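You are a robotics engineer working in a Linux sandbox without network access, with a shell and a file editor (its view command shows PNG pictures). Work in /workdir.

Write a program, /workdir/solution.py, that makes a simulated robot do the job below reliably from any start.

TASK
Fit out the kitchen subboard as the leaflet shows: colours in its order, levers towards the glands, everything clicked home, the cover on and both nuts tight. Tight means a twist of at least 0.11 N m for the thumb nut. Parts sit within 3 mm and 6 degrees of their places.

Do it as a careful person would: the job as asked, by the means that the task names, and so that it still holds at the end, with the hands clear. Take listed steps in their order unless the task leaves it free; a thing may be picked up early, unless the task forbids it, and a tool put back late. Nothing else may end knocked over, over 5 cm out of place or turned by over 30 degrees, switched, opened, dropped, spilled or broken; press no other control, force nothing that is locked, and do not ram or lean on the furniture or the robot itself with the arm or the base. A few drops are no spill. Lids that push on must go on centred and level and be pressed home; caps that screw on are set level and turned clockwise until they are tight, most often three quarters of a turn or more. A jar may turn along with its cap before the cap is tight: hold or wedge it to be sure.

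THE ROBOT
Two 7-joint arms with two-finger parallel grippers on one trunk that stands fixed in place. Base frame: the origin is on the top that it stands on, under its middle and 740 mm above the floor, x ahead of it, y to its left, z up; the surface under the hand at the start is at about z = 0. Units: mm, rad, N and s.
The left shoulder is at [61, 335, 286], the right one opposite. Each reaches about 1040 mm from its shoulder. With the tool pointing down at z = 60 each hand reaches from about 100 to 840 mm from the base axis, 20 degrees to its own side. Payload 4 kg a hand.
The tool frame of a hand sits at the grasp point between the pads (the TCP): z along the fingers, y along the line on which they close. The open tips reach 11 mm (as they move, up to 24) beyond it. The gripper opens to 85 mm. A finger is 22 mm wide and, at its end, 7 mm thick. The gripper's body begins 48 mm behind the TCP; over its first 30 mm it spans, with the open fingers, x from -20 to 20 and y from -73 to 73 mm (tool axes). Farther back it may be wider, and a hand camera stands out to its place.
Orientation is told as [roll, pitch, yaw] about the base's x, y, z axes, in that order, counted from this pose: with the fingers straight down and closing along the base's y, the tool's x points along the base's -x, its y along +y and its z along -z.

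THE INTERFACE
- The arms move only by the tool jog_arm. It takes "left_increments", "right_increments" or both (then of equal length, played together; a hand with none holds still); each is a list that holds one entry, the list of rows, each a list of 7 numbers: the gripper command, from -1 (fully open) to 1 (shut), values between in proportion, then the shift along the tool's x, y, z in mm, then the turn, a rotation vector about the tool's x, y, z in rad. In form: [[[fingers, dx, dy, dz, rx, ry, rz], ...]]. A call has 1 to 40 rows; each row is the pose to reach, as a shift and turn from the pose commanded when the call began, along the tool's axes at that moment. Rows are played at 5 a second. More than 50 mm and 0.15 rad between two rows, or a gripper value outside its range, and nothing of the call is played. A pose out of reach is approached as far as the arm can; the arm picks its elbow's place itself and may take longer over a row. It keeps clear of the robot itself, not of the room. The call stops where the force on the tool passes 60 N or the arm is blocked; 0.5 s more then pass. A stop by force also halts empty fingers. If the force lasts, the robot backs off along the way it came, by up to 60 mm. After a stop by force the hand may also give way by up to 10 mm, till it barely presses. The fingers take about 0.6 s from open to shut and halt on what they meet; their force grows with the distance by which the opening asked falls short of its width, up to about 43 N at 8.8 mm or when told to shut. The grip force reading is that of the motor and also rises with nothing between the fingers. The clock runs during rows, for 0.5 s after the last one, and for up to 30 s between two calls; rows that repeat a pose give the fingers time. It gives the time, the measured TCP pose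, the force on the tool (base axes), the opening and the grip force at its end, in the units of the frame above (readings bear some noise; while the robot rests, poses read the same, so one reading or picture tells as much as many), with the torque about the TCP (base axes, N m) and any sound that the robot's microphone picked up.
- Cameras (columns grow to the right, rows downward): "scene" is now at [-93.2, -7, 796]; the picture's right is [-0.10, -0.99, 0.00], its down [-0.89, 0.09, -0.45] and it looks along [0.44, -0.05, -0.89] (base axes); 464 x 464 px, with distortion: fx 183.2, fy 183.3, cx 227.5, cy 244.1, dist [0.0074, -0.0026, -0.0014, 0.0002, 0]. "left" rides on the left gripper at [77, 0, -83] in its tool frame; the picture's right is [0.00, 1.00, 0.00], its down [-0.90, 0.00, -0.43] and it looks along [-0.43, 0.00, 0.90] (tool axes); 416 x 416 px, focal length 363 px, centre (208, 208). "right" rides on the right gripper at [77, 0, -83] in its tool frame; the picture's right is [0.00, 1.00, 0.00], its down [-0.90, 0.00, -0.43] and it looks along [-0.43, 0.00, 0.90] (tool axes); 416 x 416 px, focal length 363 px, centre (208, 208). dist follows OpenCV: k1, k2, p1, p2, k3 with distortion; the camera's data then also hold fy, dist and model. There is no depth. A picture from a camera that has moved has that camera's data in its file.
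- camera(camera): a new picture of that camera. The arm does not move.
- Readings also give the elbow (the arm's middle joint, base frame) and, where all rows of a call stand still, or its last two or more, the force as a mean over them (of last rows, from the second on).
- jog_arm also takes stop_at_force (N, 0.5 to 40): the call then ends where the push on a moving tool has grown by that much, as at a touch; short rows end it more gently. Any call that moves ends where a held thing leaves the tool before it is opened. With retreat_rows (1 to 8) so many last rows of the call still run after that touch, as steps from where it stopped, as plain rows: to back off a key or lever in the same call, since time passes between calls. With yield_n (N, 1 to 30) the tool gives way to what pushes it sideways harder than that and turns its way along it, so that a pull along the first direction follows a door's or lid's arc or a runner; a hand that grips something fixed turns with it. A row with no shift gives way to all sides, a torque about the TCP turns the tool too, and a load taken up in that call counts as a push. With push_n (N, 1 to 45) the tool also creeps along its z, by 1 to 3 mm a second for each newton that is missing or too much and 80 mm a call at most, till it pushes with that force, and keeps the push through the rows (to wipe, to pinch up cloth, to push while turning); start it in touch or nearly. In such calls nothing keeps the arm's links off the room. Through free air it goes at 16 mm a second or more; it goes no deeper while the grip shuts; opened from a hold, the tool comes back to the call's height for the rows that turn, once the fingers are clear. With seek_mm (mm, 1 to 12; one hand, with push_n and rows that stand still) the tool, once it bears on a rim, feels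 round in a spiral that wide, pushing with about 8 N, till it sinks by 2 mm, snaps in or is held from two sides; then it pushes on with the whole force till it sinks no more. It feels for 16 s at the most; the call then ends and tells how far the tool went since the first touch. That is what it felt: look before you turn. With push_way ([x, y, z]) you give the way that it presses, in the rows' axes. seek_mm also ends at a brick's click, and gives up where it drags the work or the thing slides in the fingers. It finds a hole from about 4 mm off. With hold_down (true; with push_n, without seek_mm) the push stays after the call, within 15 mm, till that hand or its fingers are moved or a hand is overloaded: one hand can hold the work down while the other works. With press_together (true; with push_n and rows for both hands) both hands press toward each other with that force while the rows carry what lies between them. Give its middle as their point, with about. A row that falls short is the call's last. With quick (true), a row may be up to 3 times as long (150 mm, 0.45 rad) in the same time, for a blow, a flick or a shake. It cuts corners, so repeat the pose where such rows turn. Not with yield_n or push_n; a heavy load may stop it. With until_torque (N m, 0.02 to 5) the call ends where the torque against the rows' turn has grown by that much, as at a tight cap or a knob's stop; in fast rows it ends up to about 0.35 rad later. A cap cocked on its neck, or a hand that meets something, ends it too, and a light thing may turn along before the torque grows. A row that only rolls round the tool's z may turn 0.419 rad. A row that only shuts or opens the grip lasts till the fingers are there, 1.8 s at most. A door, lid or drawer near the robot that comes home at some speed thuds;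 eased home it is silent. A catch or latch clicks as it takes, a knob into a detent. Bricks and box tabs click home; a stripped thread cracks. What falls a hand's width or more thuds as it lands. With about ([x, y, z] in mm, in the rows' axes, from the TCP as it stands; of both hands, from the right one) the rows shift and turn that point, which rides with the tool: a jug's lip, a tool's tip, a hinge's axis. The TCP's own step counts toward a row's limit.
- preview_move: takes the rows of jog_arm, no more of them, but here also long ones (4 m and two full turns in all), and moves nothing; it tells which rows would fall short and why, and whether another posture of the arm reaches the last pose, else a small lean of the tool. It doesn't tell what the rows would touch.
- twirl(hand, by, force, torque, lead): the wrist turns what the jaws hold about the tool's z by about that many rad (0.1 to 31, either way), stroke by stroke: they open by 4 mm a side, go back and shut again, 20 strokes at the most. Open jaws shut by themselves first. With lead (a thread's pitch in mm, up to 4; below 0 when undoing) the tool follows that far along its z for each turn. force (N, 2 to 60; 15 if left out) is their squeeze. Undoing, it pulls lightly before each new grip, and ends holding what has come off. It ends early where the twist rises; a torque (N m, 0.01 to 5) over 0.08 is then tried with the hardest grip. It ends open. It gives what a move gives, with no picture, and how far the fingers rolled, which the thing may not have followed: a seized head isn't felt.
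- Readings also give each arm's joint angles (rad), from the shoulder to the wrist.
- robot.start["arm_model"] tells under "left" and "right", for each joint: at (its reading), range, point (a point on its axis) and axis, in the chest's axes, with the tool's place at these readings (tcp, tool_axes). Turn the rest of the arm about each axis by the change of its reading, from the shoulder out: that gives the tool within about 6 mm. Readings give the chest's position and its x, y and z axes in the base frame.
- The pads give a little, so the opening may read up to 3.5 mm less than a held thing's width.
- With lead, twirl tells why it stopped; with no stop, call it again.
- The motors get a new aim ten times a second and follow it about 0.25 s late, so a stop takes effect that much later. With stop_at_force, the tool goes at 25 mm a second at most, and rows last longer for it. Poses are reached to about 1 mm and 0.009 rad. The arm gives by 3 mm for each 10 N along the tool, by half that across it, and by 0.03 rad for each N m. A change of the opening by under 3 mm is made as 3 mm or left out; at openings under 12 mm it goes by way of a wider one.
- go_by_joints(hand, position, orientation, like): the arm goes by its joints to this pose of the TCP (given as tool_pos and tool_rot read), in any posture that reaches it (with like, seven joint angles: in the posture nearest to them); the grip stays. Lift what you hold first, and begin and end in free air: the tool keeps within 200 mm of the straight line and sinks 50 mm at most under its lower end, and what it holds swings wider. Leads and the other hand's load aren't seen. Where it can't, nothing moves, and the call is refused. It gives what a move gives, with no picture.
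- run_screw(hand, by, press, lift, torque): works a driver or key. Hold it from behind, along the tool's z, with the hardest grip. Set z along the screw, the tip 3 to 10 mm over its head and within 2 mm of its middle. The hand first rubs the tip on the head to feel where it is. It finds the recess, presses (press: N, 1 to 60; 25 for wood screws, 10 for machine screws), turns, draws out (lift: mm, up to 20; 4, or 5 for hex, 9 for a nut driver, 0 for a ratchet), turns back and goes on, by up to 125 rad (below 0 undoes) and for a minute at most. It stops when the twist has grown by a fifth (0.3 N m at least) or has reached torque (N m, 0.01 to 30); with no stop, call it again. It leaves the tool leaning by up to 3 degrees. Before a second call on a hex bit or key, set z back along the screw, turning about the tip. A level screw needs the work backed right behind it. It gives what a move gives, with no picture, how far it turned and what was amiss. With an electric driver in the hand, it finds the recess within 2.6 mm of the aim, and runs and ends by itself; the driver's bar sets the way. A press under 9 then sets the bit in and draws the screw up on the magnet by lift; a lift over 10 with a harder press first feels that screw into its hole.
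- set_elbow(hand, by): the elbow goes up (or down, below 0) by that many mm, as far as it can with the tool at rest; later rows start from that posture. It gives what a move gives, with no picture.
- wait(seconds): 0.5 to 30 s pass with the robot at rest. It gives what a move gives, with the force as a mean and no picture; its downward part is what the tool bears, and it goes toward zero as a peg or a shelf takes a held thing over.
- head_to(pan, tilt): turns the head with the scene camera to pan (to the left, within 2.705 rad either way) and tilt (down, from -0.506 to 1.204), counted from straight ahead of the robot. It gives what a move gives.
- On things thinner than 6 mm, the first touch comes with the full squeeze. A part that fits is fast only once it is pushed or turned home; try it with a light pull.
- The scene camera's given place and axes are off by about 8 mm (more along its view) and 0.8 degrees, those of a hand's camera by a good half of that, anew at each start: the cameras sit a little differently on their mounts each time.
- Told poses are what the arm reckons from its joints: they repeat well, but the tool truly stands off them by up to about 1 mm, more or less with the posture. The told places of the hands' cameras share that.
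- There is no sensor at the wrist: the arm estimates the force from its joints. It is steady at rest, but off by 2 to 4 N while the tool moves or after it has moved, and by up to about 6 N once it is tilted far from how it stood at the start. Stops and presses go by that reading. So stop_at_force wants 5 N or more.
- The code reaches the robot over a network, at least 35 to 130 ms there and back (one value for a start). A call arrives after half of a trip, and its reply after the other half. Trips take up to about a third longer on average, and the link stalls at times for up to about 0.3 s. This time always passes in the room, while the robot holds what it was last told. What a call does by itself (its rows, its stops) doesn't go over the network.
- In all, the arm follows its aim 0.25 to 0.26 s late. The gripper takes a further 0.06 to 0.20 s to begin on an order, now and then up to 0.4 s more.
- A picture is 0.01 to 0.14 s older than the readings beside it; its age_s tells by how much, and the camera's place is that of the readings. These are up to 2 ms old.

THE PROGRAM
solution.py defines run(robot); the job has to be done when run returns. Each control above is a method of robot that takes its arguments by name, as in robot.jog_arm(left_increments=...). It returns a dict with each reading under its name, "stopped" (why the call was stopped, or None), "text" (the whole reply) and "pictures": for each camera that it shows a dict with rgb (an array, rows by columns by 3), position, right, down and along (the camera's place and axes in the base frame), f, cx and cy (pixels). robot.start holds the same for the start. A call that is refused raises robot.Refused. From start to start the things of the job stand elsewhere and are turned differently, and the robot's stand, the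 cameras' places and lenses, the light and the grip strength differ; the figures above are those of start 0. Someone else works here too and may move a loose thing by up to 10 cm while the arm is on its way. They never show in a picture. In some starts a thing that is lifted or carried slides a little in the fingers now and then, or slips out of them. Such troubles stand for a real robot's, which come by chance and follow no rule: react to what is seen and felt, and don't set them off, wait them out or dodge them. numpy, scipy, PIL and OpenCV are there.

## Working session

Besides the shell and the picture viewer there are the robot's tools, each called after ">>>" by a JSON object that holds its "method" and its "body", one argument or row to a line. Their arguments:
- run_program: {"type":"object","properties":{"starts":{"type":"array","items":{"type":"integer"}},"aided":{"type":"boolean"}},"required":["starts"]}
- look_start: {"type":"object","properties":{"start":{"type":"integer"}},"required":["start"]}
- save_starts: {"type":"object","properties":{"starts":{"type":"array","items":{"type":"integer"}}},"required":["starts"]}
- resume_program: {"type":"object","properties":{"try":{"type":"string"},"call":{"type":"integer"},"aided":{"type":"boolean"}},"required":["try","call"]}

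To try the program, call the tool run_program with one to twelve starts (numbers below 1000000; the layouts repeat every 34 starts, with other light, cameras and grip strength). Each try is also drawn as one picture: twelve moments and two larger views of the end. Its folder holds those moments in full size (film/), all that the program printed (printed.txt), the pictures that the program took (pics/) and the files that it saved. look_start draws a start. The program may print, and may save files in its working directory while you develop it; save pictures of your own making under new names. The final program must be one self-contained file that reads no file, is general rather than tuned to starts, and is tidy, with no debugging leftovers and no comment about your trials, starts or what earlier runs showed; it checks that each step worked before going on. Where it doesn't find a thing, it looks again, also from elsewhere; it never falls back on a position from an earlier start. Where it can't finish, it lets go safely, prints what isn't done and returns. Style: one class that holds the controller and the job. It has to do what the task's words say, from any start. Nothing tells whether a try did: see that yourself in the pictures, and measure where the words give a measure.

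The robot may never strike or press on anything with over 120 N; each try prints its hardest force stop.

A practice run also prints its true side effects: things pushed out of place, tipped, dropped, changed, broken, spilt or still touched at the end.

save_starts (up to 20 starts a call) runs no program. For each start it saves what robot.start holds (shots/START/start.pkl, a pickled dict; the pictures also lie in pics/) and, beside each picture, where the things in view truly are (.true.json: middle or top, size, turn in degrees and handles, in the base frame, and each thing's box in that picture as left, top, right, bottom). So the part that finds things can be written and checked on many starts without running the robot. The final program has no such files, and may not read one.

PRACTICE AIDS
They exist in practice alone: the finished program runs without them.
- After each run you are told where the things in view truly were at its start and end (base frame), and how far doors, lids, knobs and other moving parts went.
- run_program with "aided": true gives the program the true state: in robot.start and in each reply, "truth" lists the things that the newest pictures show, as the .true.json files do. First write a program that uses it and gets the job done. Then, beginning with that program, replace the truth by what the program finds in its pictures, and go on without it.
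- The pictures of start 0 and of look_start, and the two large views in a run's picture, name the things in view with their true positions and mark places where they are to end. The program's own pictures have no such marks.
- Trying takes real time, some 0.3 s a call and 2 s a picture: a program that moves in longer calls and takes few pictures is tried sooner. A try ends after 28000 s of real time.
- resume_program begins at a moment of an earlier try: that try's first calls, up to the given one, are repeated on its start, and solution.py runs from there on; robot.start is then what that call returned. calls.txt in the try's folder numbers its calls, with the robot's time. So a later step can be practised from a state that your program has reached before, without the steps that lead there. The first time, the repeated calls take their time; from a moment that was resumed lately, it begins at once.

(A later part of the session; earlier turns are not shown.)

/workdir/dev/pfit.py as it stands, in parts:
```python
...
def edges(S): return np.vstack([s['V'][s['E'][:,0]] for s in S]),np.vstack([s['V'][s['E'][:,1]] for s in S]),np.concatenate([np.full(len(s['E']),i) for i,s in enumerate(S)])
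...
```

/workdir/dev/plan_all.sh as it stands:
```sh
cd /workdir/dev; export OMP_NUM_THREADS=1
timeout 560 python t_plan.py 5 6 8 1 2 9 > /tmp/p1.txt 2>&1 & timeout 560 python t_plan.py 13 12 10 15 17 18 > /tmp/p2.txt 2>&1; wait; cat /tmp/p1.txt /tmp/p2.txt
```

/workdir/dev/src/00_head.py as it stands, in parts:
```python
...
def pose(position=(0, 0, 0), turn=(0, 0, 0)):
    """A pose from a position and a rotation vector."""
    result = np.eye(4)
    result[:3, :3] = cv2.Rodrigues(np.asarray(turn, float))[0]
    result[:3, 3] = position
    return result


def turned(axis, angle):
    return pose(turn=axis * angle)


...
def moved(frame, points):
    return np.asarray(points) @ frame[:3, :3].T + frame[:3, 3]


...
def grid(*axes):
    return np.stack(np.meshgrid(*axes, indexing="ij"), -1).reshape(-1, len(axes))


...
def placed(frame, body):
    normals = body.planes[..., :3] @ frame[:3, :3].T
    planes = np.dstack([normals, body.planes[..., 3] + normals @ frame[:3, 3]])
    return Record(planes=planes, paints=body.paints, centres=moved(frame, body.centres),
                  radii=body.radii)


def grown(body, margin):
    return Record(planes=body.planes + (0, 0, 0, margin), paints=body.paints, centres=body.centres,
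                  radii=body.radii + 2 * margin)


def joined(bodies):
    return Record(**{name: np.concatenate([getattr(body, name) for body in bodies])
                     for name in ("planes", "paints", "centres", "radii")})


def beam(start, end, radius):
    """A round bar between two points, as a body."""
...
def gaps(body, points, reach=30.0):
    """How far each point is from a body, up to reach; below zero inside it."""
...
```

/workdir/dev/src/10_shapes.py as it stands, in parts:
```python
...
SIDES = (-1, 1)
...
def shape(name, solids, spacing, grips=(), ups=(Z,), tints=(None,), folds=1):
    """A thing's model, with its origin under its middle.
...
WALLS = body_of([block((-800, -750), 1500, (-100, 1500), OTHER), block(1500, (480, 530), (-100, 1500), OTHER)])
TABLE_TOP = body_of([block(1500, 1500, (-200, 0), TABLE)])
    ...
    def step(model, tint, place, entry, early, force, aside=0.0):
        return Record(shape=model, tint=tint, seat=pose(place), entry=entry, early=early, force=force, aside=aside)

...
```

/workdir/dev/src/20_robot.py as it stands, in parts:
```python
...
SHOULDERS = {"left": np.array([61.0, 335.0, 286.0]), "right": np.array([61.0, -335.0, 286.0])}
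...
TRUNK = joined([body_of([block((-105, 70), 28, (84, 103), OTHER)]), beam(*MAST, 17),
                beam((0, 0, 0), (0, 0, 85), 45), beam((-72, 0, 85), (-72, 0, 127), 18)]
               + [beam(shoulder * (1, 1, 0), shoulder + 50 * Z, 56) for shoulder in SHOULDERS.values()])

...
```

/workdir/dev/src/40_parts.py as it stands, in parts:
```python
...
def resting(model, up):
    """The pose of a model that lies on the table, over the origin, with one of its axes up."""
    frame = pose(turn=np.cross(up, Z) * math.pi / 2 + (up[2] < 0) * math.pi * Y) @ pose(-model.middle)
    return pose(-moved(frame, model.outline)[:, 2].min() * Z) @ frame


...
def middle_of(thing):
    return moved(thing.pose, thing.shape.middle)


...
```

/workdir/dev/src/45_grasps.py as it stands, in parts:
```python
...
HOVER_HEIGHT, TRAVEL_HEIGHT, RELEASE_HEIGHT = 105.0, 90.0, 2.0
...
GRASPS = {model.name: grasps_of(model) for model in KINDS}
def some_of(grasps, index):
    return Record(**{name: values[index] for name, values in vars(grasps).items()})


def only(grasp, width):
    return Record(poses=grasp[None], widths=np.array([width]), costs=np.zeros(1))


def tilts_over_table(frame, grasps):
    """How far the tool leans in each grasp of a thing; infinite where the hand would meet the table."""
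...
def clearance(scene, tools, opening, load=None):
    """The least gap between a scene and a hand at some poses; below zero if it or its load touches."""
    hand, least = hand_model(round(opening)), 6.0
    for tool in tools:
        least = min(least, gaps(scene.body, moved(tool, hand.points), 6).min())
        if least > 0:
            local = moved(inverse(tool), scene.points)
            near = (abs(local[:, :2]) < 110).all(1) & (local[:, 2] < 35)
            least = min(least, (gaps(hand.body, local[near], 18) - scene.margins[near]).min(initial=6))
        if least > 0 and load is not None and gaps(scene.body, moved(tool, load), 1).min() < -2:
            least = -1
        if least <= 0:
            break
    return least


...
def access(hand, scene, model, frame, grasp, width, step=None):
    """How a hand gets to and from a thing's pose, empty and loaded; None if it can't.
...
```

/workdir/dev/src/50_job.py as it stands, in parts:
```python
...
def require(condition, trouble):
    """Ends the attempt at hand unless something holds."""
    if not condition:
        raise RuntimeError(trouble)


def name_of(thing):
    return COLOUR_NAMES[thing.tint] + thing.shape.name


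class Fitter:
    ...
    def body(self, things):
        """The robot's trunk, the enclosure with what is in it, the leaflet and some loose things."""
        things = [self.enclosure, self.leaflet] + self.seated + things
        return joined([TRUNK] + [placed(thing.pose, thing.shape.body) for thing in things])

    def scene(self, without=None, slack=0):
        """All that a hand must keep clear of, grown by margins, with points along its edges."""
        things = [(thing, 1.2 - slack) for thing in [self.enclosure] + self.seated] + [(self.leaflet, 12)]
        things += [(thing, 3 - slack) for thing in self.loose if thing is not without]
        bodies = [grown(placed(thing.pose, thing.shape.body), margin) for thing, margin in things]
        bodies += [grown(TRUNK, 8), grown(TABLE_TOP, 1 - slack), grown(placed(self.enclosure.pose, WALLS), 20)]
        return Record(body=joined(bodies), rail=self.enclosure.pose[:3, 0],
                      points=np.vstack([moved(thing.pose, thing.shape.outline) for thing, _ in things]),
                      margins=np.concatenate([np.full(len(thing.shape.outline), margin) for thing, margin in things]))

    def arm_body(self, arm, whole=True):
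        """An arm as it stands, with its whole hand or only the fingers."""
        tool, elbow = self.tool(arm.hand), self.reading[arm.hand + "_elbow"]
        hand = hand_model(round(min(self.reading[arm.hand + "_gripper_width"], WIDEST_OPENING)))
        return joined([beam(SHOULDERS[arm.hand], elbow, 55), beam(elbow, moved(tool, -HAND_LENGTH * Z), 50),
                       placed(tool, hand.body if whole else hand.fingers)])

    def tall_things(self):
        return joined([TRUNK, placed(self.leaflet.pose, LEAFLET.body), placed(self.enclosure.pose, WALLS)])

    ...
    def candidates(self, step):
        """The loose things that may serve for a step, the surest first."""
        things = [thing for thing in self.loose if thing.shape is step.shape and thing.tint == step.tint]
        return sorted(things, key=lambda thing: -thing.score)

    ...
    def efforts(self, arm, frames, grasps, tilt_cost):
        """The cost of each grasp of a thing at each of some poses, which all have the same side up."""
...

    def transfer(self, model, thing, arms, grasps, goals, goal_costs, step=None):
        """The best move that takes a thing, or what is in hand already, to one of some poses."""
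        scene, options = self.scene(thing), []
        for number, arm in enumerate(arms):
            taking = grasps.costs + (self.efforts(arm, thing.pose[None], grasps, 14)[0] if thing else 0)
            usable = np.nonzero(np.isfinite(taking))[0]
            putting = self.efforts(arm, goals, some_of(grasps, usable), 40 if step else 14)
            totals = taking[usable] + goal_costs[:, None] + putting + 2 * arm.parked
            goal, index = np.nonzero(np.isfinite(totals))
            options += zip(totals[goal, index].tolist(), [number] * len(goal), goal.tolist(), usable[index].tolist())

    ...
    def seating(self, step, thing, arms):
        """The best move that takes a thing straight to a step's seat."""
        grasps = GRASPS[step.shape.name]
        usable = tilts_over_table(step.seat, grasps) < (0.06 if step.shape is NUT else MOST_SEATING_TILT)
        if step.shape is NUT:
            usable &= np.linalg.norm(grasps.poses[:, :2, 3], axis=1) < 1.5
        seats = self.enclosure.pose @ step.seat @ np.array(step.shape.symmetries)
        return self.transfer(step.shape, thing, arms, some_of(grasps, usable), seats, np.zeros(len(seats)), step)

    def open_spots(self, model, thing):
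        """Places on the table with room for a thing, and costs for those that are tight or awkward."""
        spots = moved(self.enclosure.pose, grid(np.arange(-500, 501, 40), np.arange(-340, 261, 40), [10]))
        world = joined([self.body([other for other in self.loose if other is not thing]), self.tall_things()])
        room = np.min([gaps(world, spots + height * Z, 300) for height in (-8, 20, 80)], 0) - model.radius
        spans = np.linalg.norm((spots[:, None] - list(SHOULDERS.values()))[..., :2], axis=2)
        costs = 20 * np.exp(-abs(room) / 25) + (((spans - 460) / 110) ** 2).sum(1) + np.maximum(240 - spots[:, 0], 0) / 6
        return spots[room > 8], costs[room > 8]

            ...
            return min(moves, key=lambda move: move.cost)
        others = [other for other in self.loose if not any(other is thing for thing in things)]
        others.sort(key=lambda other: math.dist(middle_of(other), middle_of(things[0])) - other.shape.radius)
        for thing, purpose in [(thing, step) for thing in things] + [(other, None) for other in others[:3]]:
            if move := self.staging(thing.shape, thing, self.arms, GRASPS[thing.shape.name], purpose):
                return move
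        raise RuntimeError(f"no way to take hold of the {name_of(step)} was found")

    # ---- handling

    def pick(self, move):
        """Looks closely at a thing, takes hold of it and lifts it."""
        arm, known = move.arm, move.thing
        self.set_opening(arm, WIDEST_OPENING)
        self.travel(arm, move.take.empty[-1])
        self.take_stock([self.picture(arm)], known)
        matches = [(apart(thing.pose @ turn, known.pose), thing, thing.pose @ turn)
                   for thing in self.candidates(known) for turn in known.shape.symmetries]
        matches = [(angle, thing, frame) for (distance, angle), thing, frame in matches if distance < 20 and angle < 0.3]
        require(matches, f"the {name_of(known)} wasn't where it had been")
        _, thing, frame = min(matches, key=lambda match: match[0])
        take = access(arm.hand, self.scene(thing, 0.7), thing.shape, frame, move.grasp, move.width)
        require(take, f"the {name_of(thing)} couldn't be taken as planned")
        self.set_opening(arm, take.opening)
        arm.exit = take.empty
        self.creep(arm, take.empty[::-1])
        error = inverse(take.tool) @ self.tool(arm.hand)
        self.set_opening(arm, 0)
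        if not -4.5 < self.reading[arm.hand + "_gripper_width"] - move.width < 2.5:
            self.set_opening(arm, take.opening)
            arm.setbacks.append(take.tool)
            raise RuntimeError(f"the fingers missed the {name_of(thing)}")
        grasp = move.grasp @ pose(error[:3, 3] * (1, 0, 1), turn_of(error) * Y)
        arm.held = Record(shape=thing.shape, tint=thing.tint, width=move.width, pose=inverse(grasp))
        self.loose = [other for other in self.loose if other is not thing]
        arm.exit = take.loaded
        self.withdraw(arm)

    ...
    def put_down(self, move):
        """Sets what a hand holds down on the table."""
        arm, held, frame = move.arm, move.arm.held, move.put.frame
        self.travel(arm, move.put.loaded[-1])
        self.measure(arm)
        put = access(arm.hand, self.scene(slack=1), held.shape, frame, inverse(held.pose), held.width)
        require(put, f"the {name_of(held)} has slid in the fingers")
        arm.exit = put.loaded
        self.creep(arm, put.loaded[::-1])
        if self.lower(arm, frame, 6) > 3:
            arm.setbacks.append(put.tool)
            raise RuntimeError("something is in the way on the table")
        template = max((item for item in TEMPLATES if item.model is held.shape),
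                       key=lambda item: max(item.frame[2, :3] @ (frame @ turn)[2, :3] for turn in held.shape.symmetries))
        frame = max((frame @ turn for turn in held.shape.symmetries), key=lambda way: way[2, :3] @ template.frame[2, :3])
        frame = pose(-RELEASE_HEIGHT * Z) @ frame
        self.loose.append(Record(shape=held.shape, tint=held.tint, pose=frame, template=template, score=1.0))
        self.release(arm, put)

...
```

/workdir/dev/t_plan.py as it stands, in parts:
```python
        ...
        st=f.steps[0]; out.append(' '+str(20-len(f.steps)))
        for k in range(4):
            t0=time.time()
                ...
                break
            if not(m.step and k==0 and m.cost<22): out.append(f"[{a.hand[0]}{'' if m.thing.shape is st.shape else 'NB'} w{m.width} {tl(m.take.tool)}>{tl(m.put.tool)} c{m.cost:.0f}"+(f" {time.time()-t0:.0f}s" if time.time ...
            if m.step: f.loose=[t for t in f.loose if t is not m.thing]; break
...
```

View /tmp/a.png

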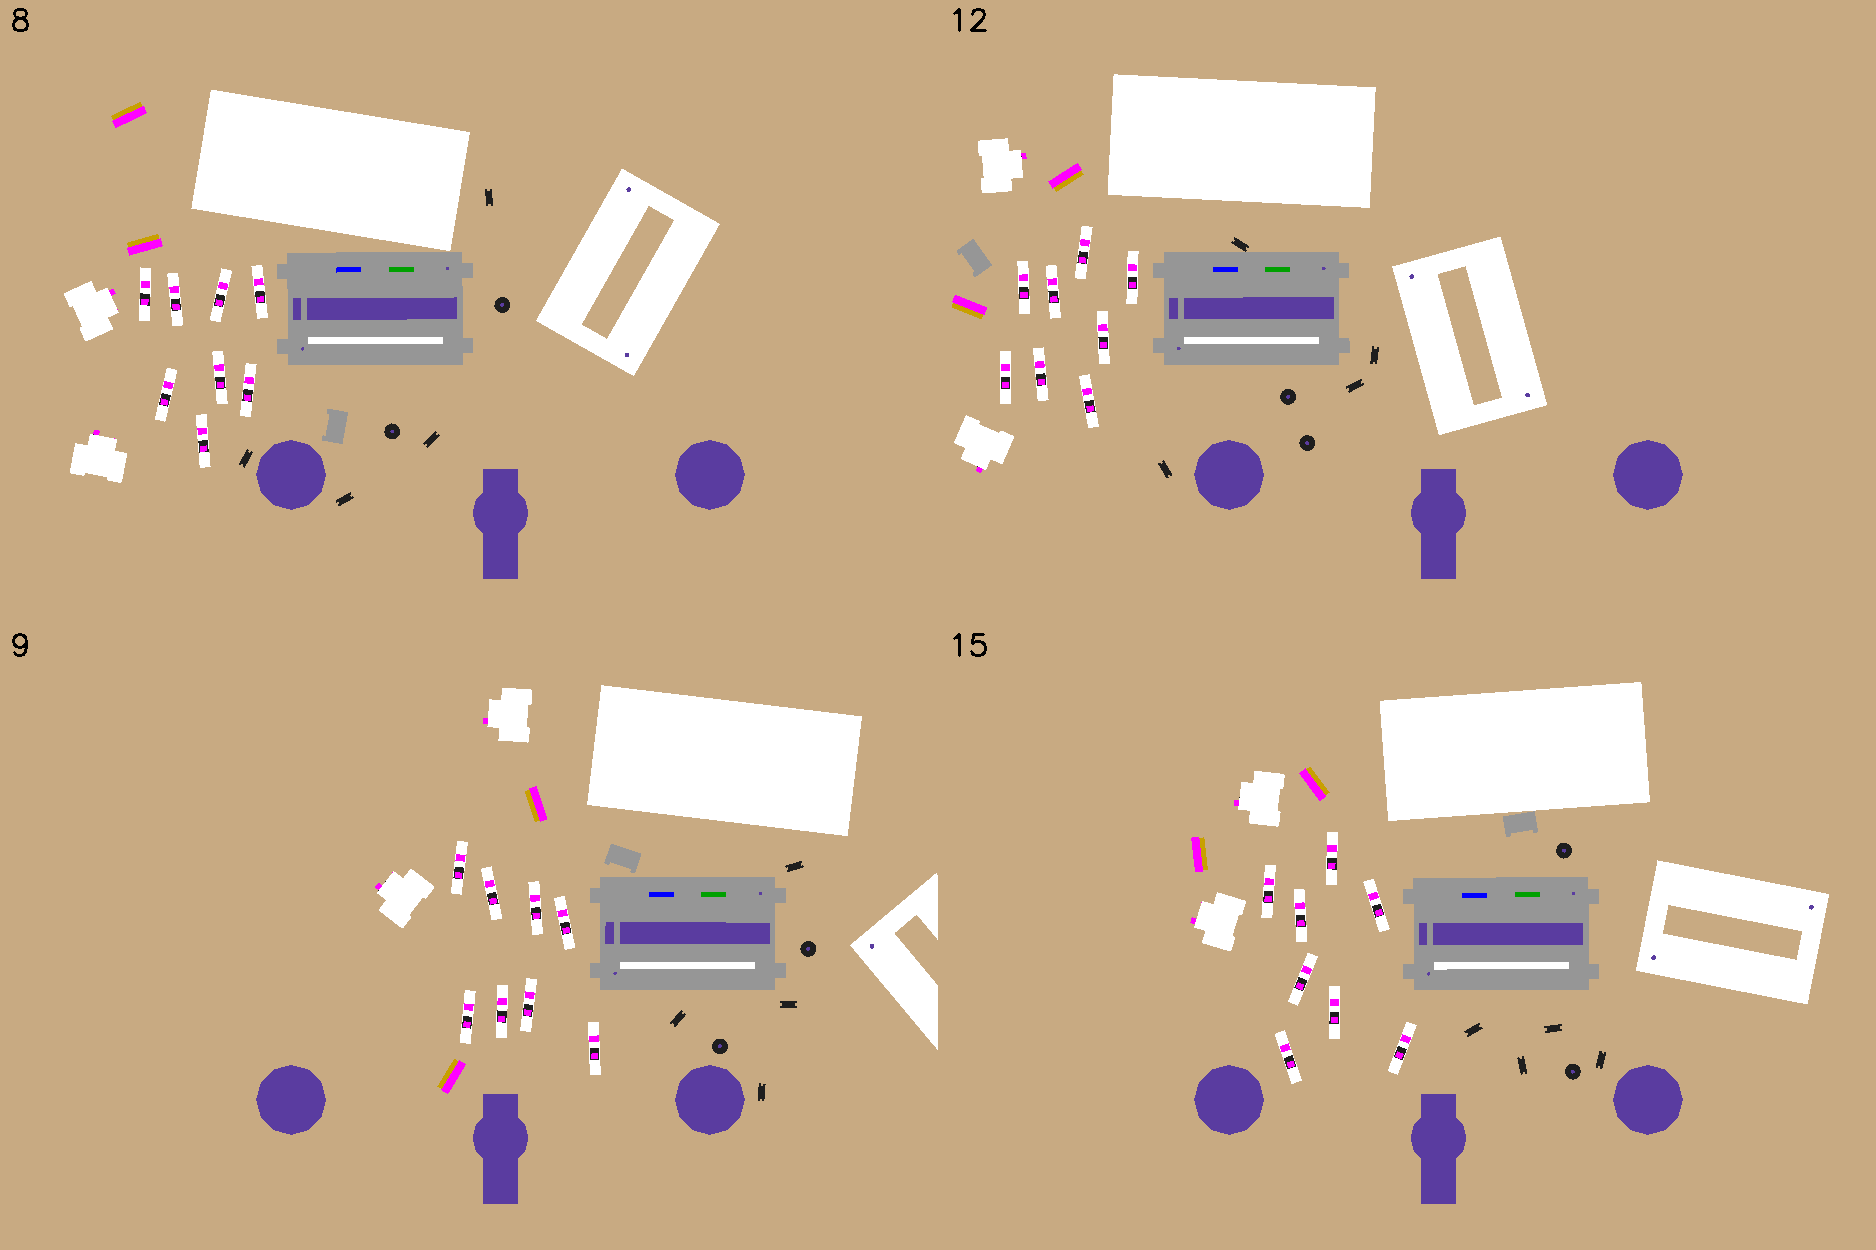

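```bash
cd /workdir/dev; export OMP_NUM_THREADS=1; python - <<'E'
p='src/20_robot.py'; s=open(p).read()
s=s.replace('''               + [beam(shoulder * (1, 1, 0), shoulder + 50 * Z, 56) for shoulder in SHOULDERS.values()])''',
'''               + [beam((60, 330 * side, 0), (60, 330 * side, 220), 49) for side in SIDES]
               + [beam(shoulder - 70 * Z, shoulder + 50 * Z, 58) for shoulder in SHOULDERS.values()])''')
open(p,'w').write(s)
p='src/45_grasps.py'; s=open(p).read()
s=s.replace("gaps(scene.body, moved(tool, load), 1).min() < -2","gaps(scene.bare, moved(tool, load), 1).min() < -1.5")
open(p,'w').write(s)
p='src/50_job.py'; s=open(p).read()
i=s.index("    def scene(self"); j=s.index("    def arm_body")
s=s[:i]+'''    def others(self, thing):
        return [other for other in self.loose if other is not thing]

    def scene(self, loose, slack=0.0):
        """All that a hand must keep clear of, grown by margins, with points along its edges."""
        things = [(thing, 1.2 - slack) for thing in [self.enclosure] + self.seated]
        things += [(self.leaflet, 8 - slack)] + [(thing, 3 - slack) for thing in loose]
        bodies = [grown(placed(thing.pose, thing.shape.body), margin) for thing, margin in things]
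        bodies += [grown(TRUNK, 7 - slack), grown(TABLE_TOP, 1 - slack), grown(placed(self.enclosure.pose, WALLS), 20)]
        return Record(body=joined(bodies), bare=self.body(loose), rail=self.enclosure.pose[:3, 0],
                      points=np.vstack([moved(thing.pose, thing.shape.outline) for thing, _ in things]),
                      margins=np.concatenate([np.full(len(thing.shape.outline), margin) for thing, margin in things]))

'''+s[j:]
s=s.replace("self.scene(thing, 0.7)","self.scene(self.others(thing), 0.7)").replace("self.scene(slack=1)","self.scene(self.loose, 1)")
s=s.replace("self.loose = [other for other in self.loose if other is not thing]","self.loose = self.others(thing)")
s=s.replace('''    def transfer(self, model, thing, arms, grasps, goals, goal_costs, step=None):''','''    def transfer(self, scene, model, thing, arms, grasps, goals, goal_costs, step=None):''')
s=s.replace("scene, options = self.scene(thing), []","options = []")
s=s.replace("return self.transfer(step.shape, thing, arms, some_of(grasps, usable), seats, np.zeros(len(seats)), step)",
"scene = self.scene(self.others(thing) if thing else [])\n        return self.transfer(scene, step.shape, thing, arms, some_of(grasps, usable), seats, np.zeros(len(seats)), step)")
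i=s.index("    def open_spots"); j=s.index("    # ---- handling")
s=s[:i]+'''    def open_spots(self, model, thing, scene):
        """Places on the table with room for a thing, and costs for those that are tight or awkward."""
        spots = moved(self.enclosure.pose, grid(np.arange(-500, 501, 40), np.arange(-340, 261, 40), [RELEASE_HEIGHT]))
        world = joined([scene.bare, self.tall_things()])
        room = np.min([gaps(world, spots + height * Z, 300) for height in (0, 25, 90)], 0) - model.radius
        spans = np.linalg.norm((spots[:, None] - list(SHOULDERS.values()))[..., :2], axis=2)
        costs = 20 * np.exp(-abs(room) / 25) + (((spans - 460) / 110) ** 2).sum(1) + np.maximum(240 - spots[:, 0], 0) / 6
        if thing:
            costs += 15 * np.exp(-(np.linalg.norm(spots - middle_of(thing), axis=1) / 100) ** 2)
        return spots[room > 8], costs[room > 8]

    def onward_grasps(self, step, rest):
        """By which arms and grasps a part goes on from a resting pose: to its seat, or upright."""
        if rest[2, 2] > 0.9:
            moves = [self.seating(step, None, [arm]) for arm in self.arms]
            return [(move.arm, only(move.grasp, move.width, move.cost)) for move in moves if move]
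        grasps = GRASPS[step.shape.name]
        costs = grasps.costs + 14 * sum(tilts_over_table(frame, grasps) ** 2 for frame in (rest, pose(RELEASE_HEIGHT * Z)))
        return [(arm, some_of(grasps, [costs.argmin()])) for arm in self.arms if np.isfinite(costs.min())]

    def staging(self, model, thing, arms, grasps, step=None, loose=None):
        """The best move that sets a thing down in the open: upright if it can, and handy for a step."""
        scene = self.scene(self.others(thing) if loose is None else loose)
        spots, spot_costs = self.open_spots(model, thing, scene)
        for up in [up for up in model.ups if len(spots) and (up[2] >= 0 or not thing)]:
            rests = [turned(Z, k * math.tau / 12) @ resting(model, up) for k in range(12)]
            frames = np.array([pose(spot) @ rest for spot in spots for rest in rests])
            lying, costs = pose(-RELEASE_HEIGHT * Z) @ frames, np.repeat(spot_costs, len(rests))
            onward = self.onward_grasps(step, rests[0]) if step else []
            options = [grasp.costs[0] + self.efforts(arm, lying, grasp, 14)[:, 0] for arm, grasp in onward]
            costs += np.min(options + [np.full(len(frames), 90)], 0)
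            order = np.argsort(costs)
            handy = (k for k in order[:500] if not onward or any(
                np.isfinite(option[k]) and access(arm.hand, scene, model, lying[k], grasp.poses[0], grasp.widths[0])
                for (arm, grasp), option in zip(onward, options)))
            turns = np.array(model.symmetries[::max(model.folds // 2, 1)])[:1 if up[2] else 2]
            for some in list(itertools.islice(handy, 80)), order[:1600:11]:
                goals = (frames[some, None] @ turns).reshape(-1, 4, 4)
                if len(goals) and (move := self.transfer(scene, model, thing, arms, grasps, goals,
                                                         np.repeat(costs[some], len(turns)))):
                    return move
        return None

    def freeing(self, thing, step, depth=2):
        """A move that takes a thing into the open, or else one that takes away what hinders that."""
        model, grasps = thing.shape, GRASPS[thing.shape.name]
        if move := self.staging(model, thing, self.arms, grasps, step):
            return move
        if depth and (move := self.staging(model, thing, self.arms, grasps, loose=[])):
            for other in self.others(thing):
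                if not access(move.arm.hand, self.scene([other]), model, thing.pose, move.grasp, move.width):
                    if clearing := self.freeing(other, None, depth - 1):
                        return clearing
        return None

    def plan(self, step):
        """The next move for a step: to the seat if there is one, else one that prepares for that."""
        things = self.candidates(step)[:sum(name_of(other) == name_of(step) for other in self.steps)]
        require(things, f"no {name_of(step)} was found")
        if moves := [move for thing in things if (move := self.seating(step, thing, self.arms))]:
            return min(moves, key=lambda move: move.cost)
        for thing in things:
            if move := self.freeing(thing, step):
                return move
        raise RuntimeError(f"no way to take hold of the {name_of(step)} was found")

'''+s[j:]
open(p,'w').write(s)
p='src/45_grasps.py'; s=open(p).read()
s=s.replace('''def only(grasp, width):
    return Record(poses=grasp[None], widths=np.array([width]), costs=np.zeros(1))''','''def only(grasp, width, cost=0.0):
    return Record(poses=grasp[None], widths=np.array([width]), costs=np.array([cost]))''')
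open(p,'w').write(s)
p='t_plan.py'; s=open(p).read()
s=s.replace("for k in range(4):","for k in range(6):").replace("'' if m.thing.shape is st.shape else 'NB'","'' if name_of(m.thing)==name_of(st) else 'NB'")
s=s.replace("if not(m.step and k==0 and m.cost<22)","if not(m.step and m.cost<23)")
open(p,'w').write(s)
E
bash plan_all.sh
```

```text
start 5 48  0[l w56 30>60 c70] 1[l w21 8>8 c47][r w56 30>60 c72] 2 3 4 5 6[r w45 37>52 c46] 7[r w49 3>3 c47][l w45 60>30 c39] 8 9 10 11 12 13 14 15 16[l w34 7>7 c41 7s][l w52 45>45 c65] 17 18 19
start 6 52  0[r w56 30>60 c60] 1[r w21 0>0 c33][r w56 38>52 c54] 2 3[r w11 30>30 c24 6s] 4[l w11 22>22 c34 5s] 5[r w11 30>30 c33] 6[r w45 0>0 c30 5s][r w45 45>45 c37] 7FAIL(no black mod) 8 9 10 11 12 13 14 15 16[l w52 7>7 c39 4s][l w52 38>52 c61][r w52 8>8 c24] 17 18 19[l w25 3>3 c25]
start 8 62  0[l w56 30>60 c54] 1[l w21 0>0 c34][r w56 30>60 c63] 2 3 4FAIL(no clear way)FAIL(no clear way)FAIL(no clear way)FAIL(no clear way)FAIL(no clear way)FAIL(no clear way)
start 1 40  0[l w21 0>0 c38 5s][r w56 45>45 c79] 1[r w56 45>45 c73] 2 3 4 5 6[l w45 0>0 c41 5s][l w45 45>45 c46] 7[l w45 30>60 c51] 8 9 10 11 12FAIL(no blue brea) 13 14 15 16[r w52 30>60 c66] 17 18 19
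start 2 34  0[l w56 30>60 c66] 1[l w56 37>52 c70] 2 3 4 5 6[r w45 37>52 c43] 7[r w45 37>52 c44] 8 9 10 11 12FAIL(no blue brea) 13[l w18 7>8 c24 5s] 14 15 16[r w52 30>60 c62] 17 18 19
start 9 41  0[r w56 45>45 c63] 1[r w21 15>15 c44][l w56 60>30 c61] 2 3 4[r w11 30>30 c29] 5[r w28 38>38 c118] 6[l w45 37>52 c38] 7[l w45 45>45 c36] 8 9 10 11 12 13 14 15 16[r w52 3>3 c35 5s][r w52 30>60 c61] 17 18 19[l w25 15>15 c27]
start 13 23  0[l w56 60>30 c55] 1[l w56 30>60 c60] 2 3 4 5 6[l w45 60>30 c55] 7[l w45 60>30 c38] 8 9 10 11 12 13 14 15 16[l w34 0>0 c40 4s][r w52 60>30 c55] 17 18 19
start 12 51  0[l w56 30>60 c59] 1[l w21 0>0 c101][r w56 60>30 c59] 2 3 4[l w11 30>30 c45] 5FAIL(no way to ta) 6[l w45 30>60 c44] 7[l w45 60>30 c39] 8 9 10 11 12 13 14 15 16[l w52 45>45 c58] 17 18[r w25 0>0 c25] 19
start 10 46  0[l w56 30>60 c66] 1[l w21 0>0 c42 4s][r w56 60>30 c71] 2 3 4 5FAIL(no gland was) 6[r w49 0>0 c39][l w45 45>45 c49] 7[r w49 15>15 c44 6s][l w45 45>45 c49] 8 9 10 11 12 13[l w45 15>15 c41] 14 15FAIL(no yellow br) 16[r w52 38>52 c62] 17 18 19[l w25 15>15 c30]
start 15 42  0[l w21 0>0 c40 5s][r w56 30>60 c81] 1[l w56 45>45 c82] 2 3 4 5 6[l w45 38>52 c49] 7[l w45 30>60 c47] 8 9 10 11 12 13 14 15 16[l w52 8>7 c47 6s][r w52 30>60 c60] 17 18 19
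start 17 76  0[l w21 3>3 c112 5s][l w21 3>3 c110][l w21 3>3 c104][r w56 30>60 c121] 1[l w21 0>0 c105][l w21 3>3 c109][l w21 3>3 c104][l w21 3>3 c109][l w21 3>3 c104][l w21 3>3 c109] 2 3 4 5[l w11 30>30 c24] 6[l w45 15>15 c51 4s][l w45 38>52 c52] 7[l w45 7>8 c43 5s][l w45 45>45 c54] 8 9 10 11 12 13 14 15 16[l w52 45>45 c65 4s] 17 18 19[r w25 8>8 c29]
start 18 42  0[l w56 30>60 c75] 1[l w56 45>45 c71] 2 3 4 5 6[l w45 37>52 c47] 7[r w45 0>0 c46 4s][r w45 60>30 c36] 8 9 10 11 12 13 14 15 16[r w34 0>0 c38 6s][r w52 30>60 c63] 17 18 19[l w25 8>7 c25]
```

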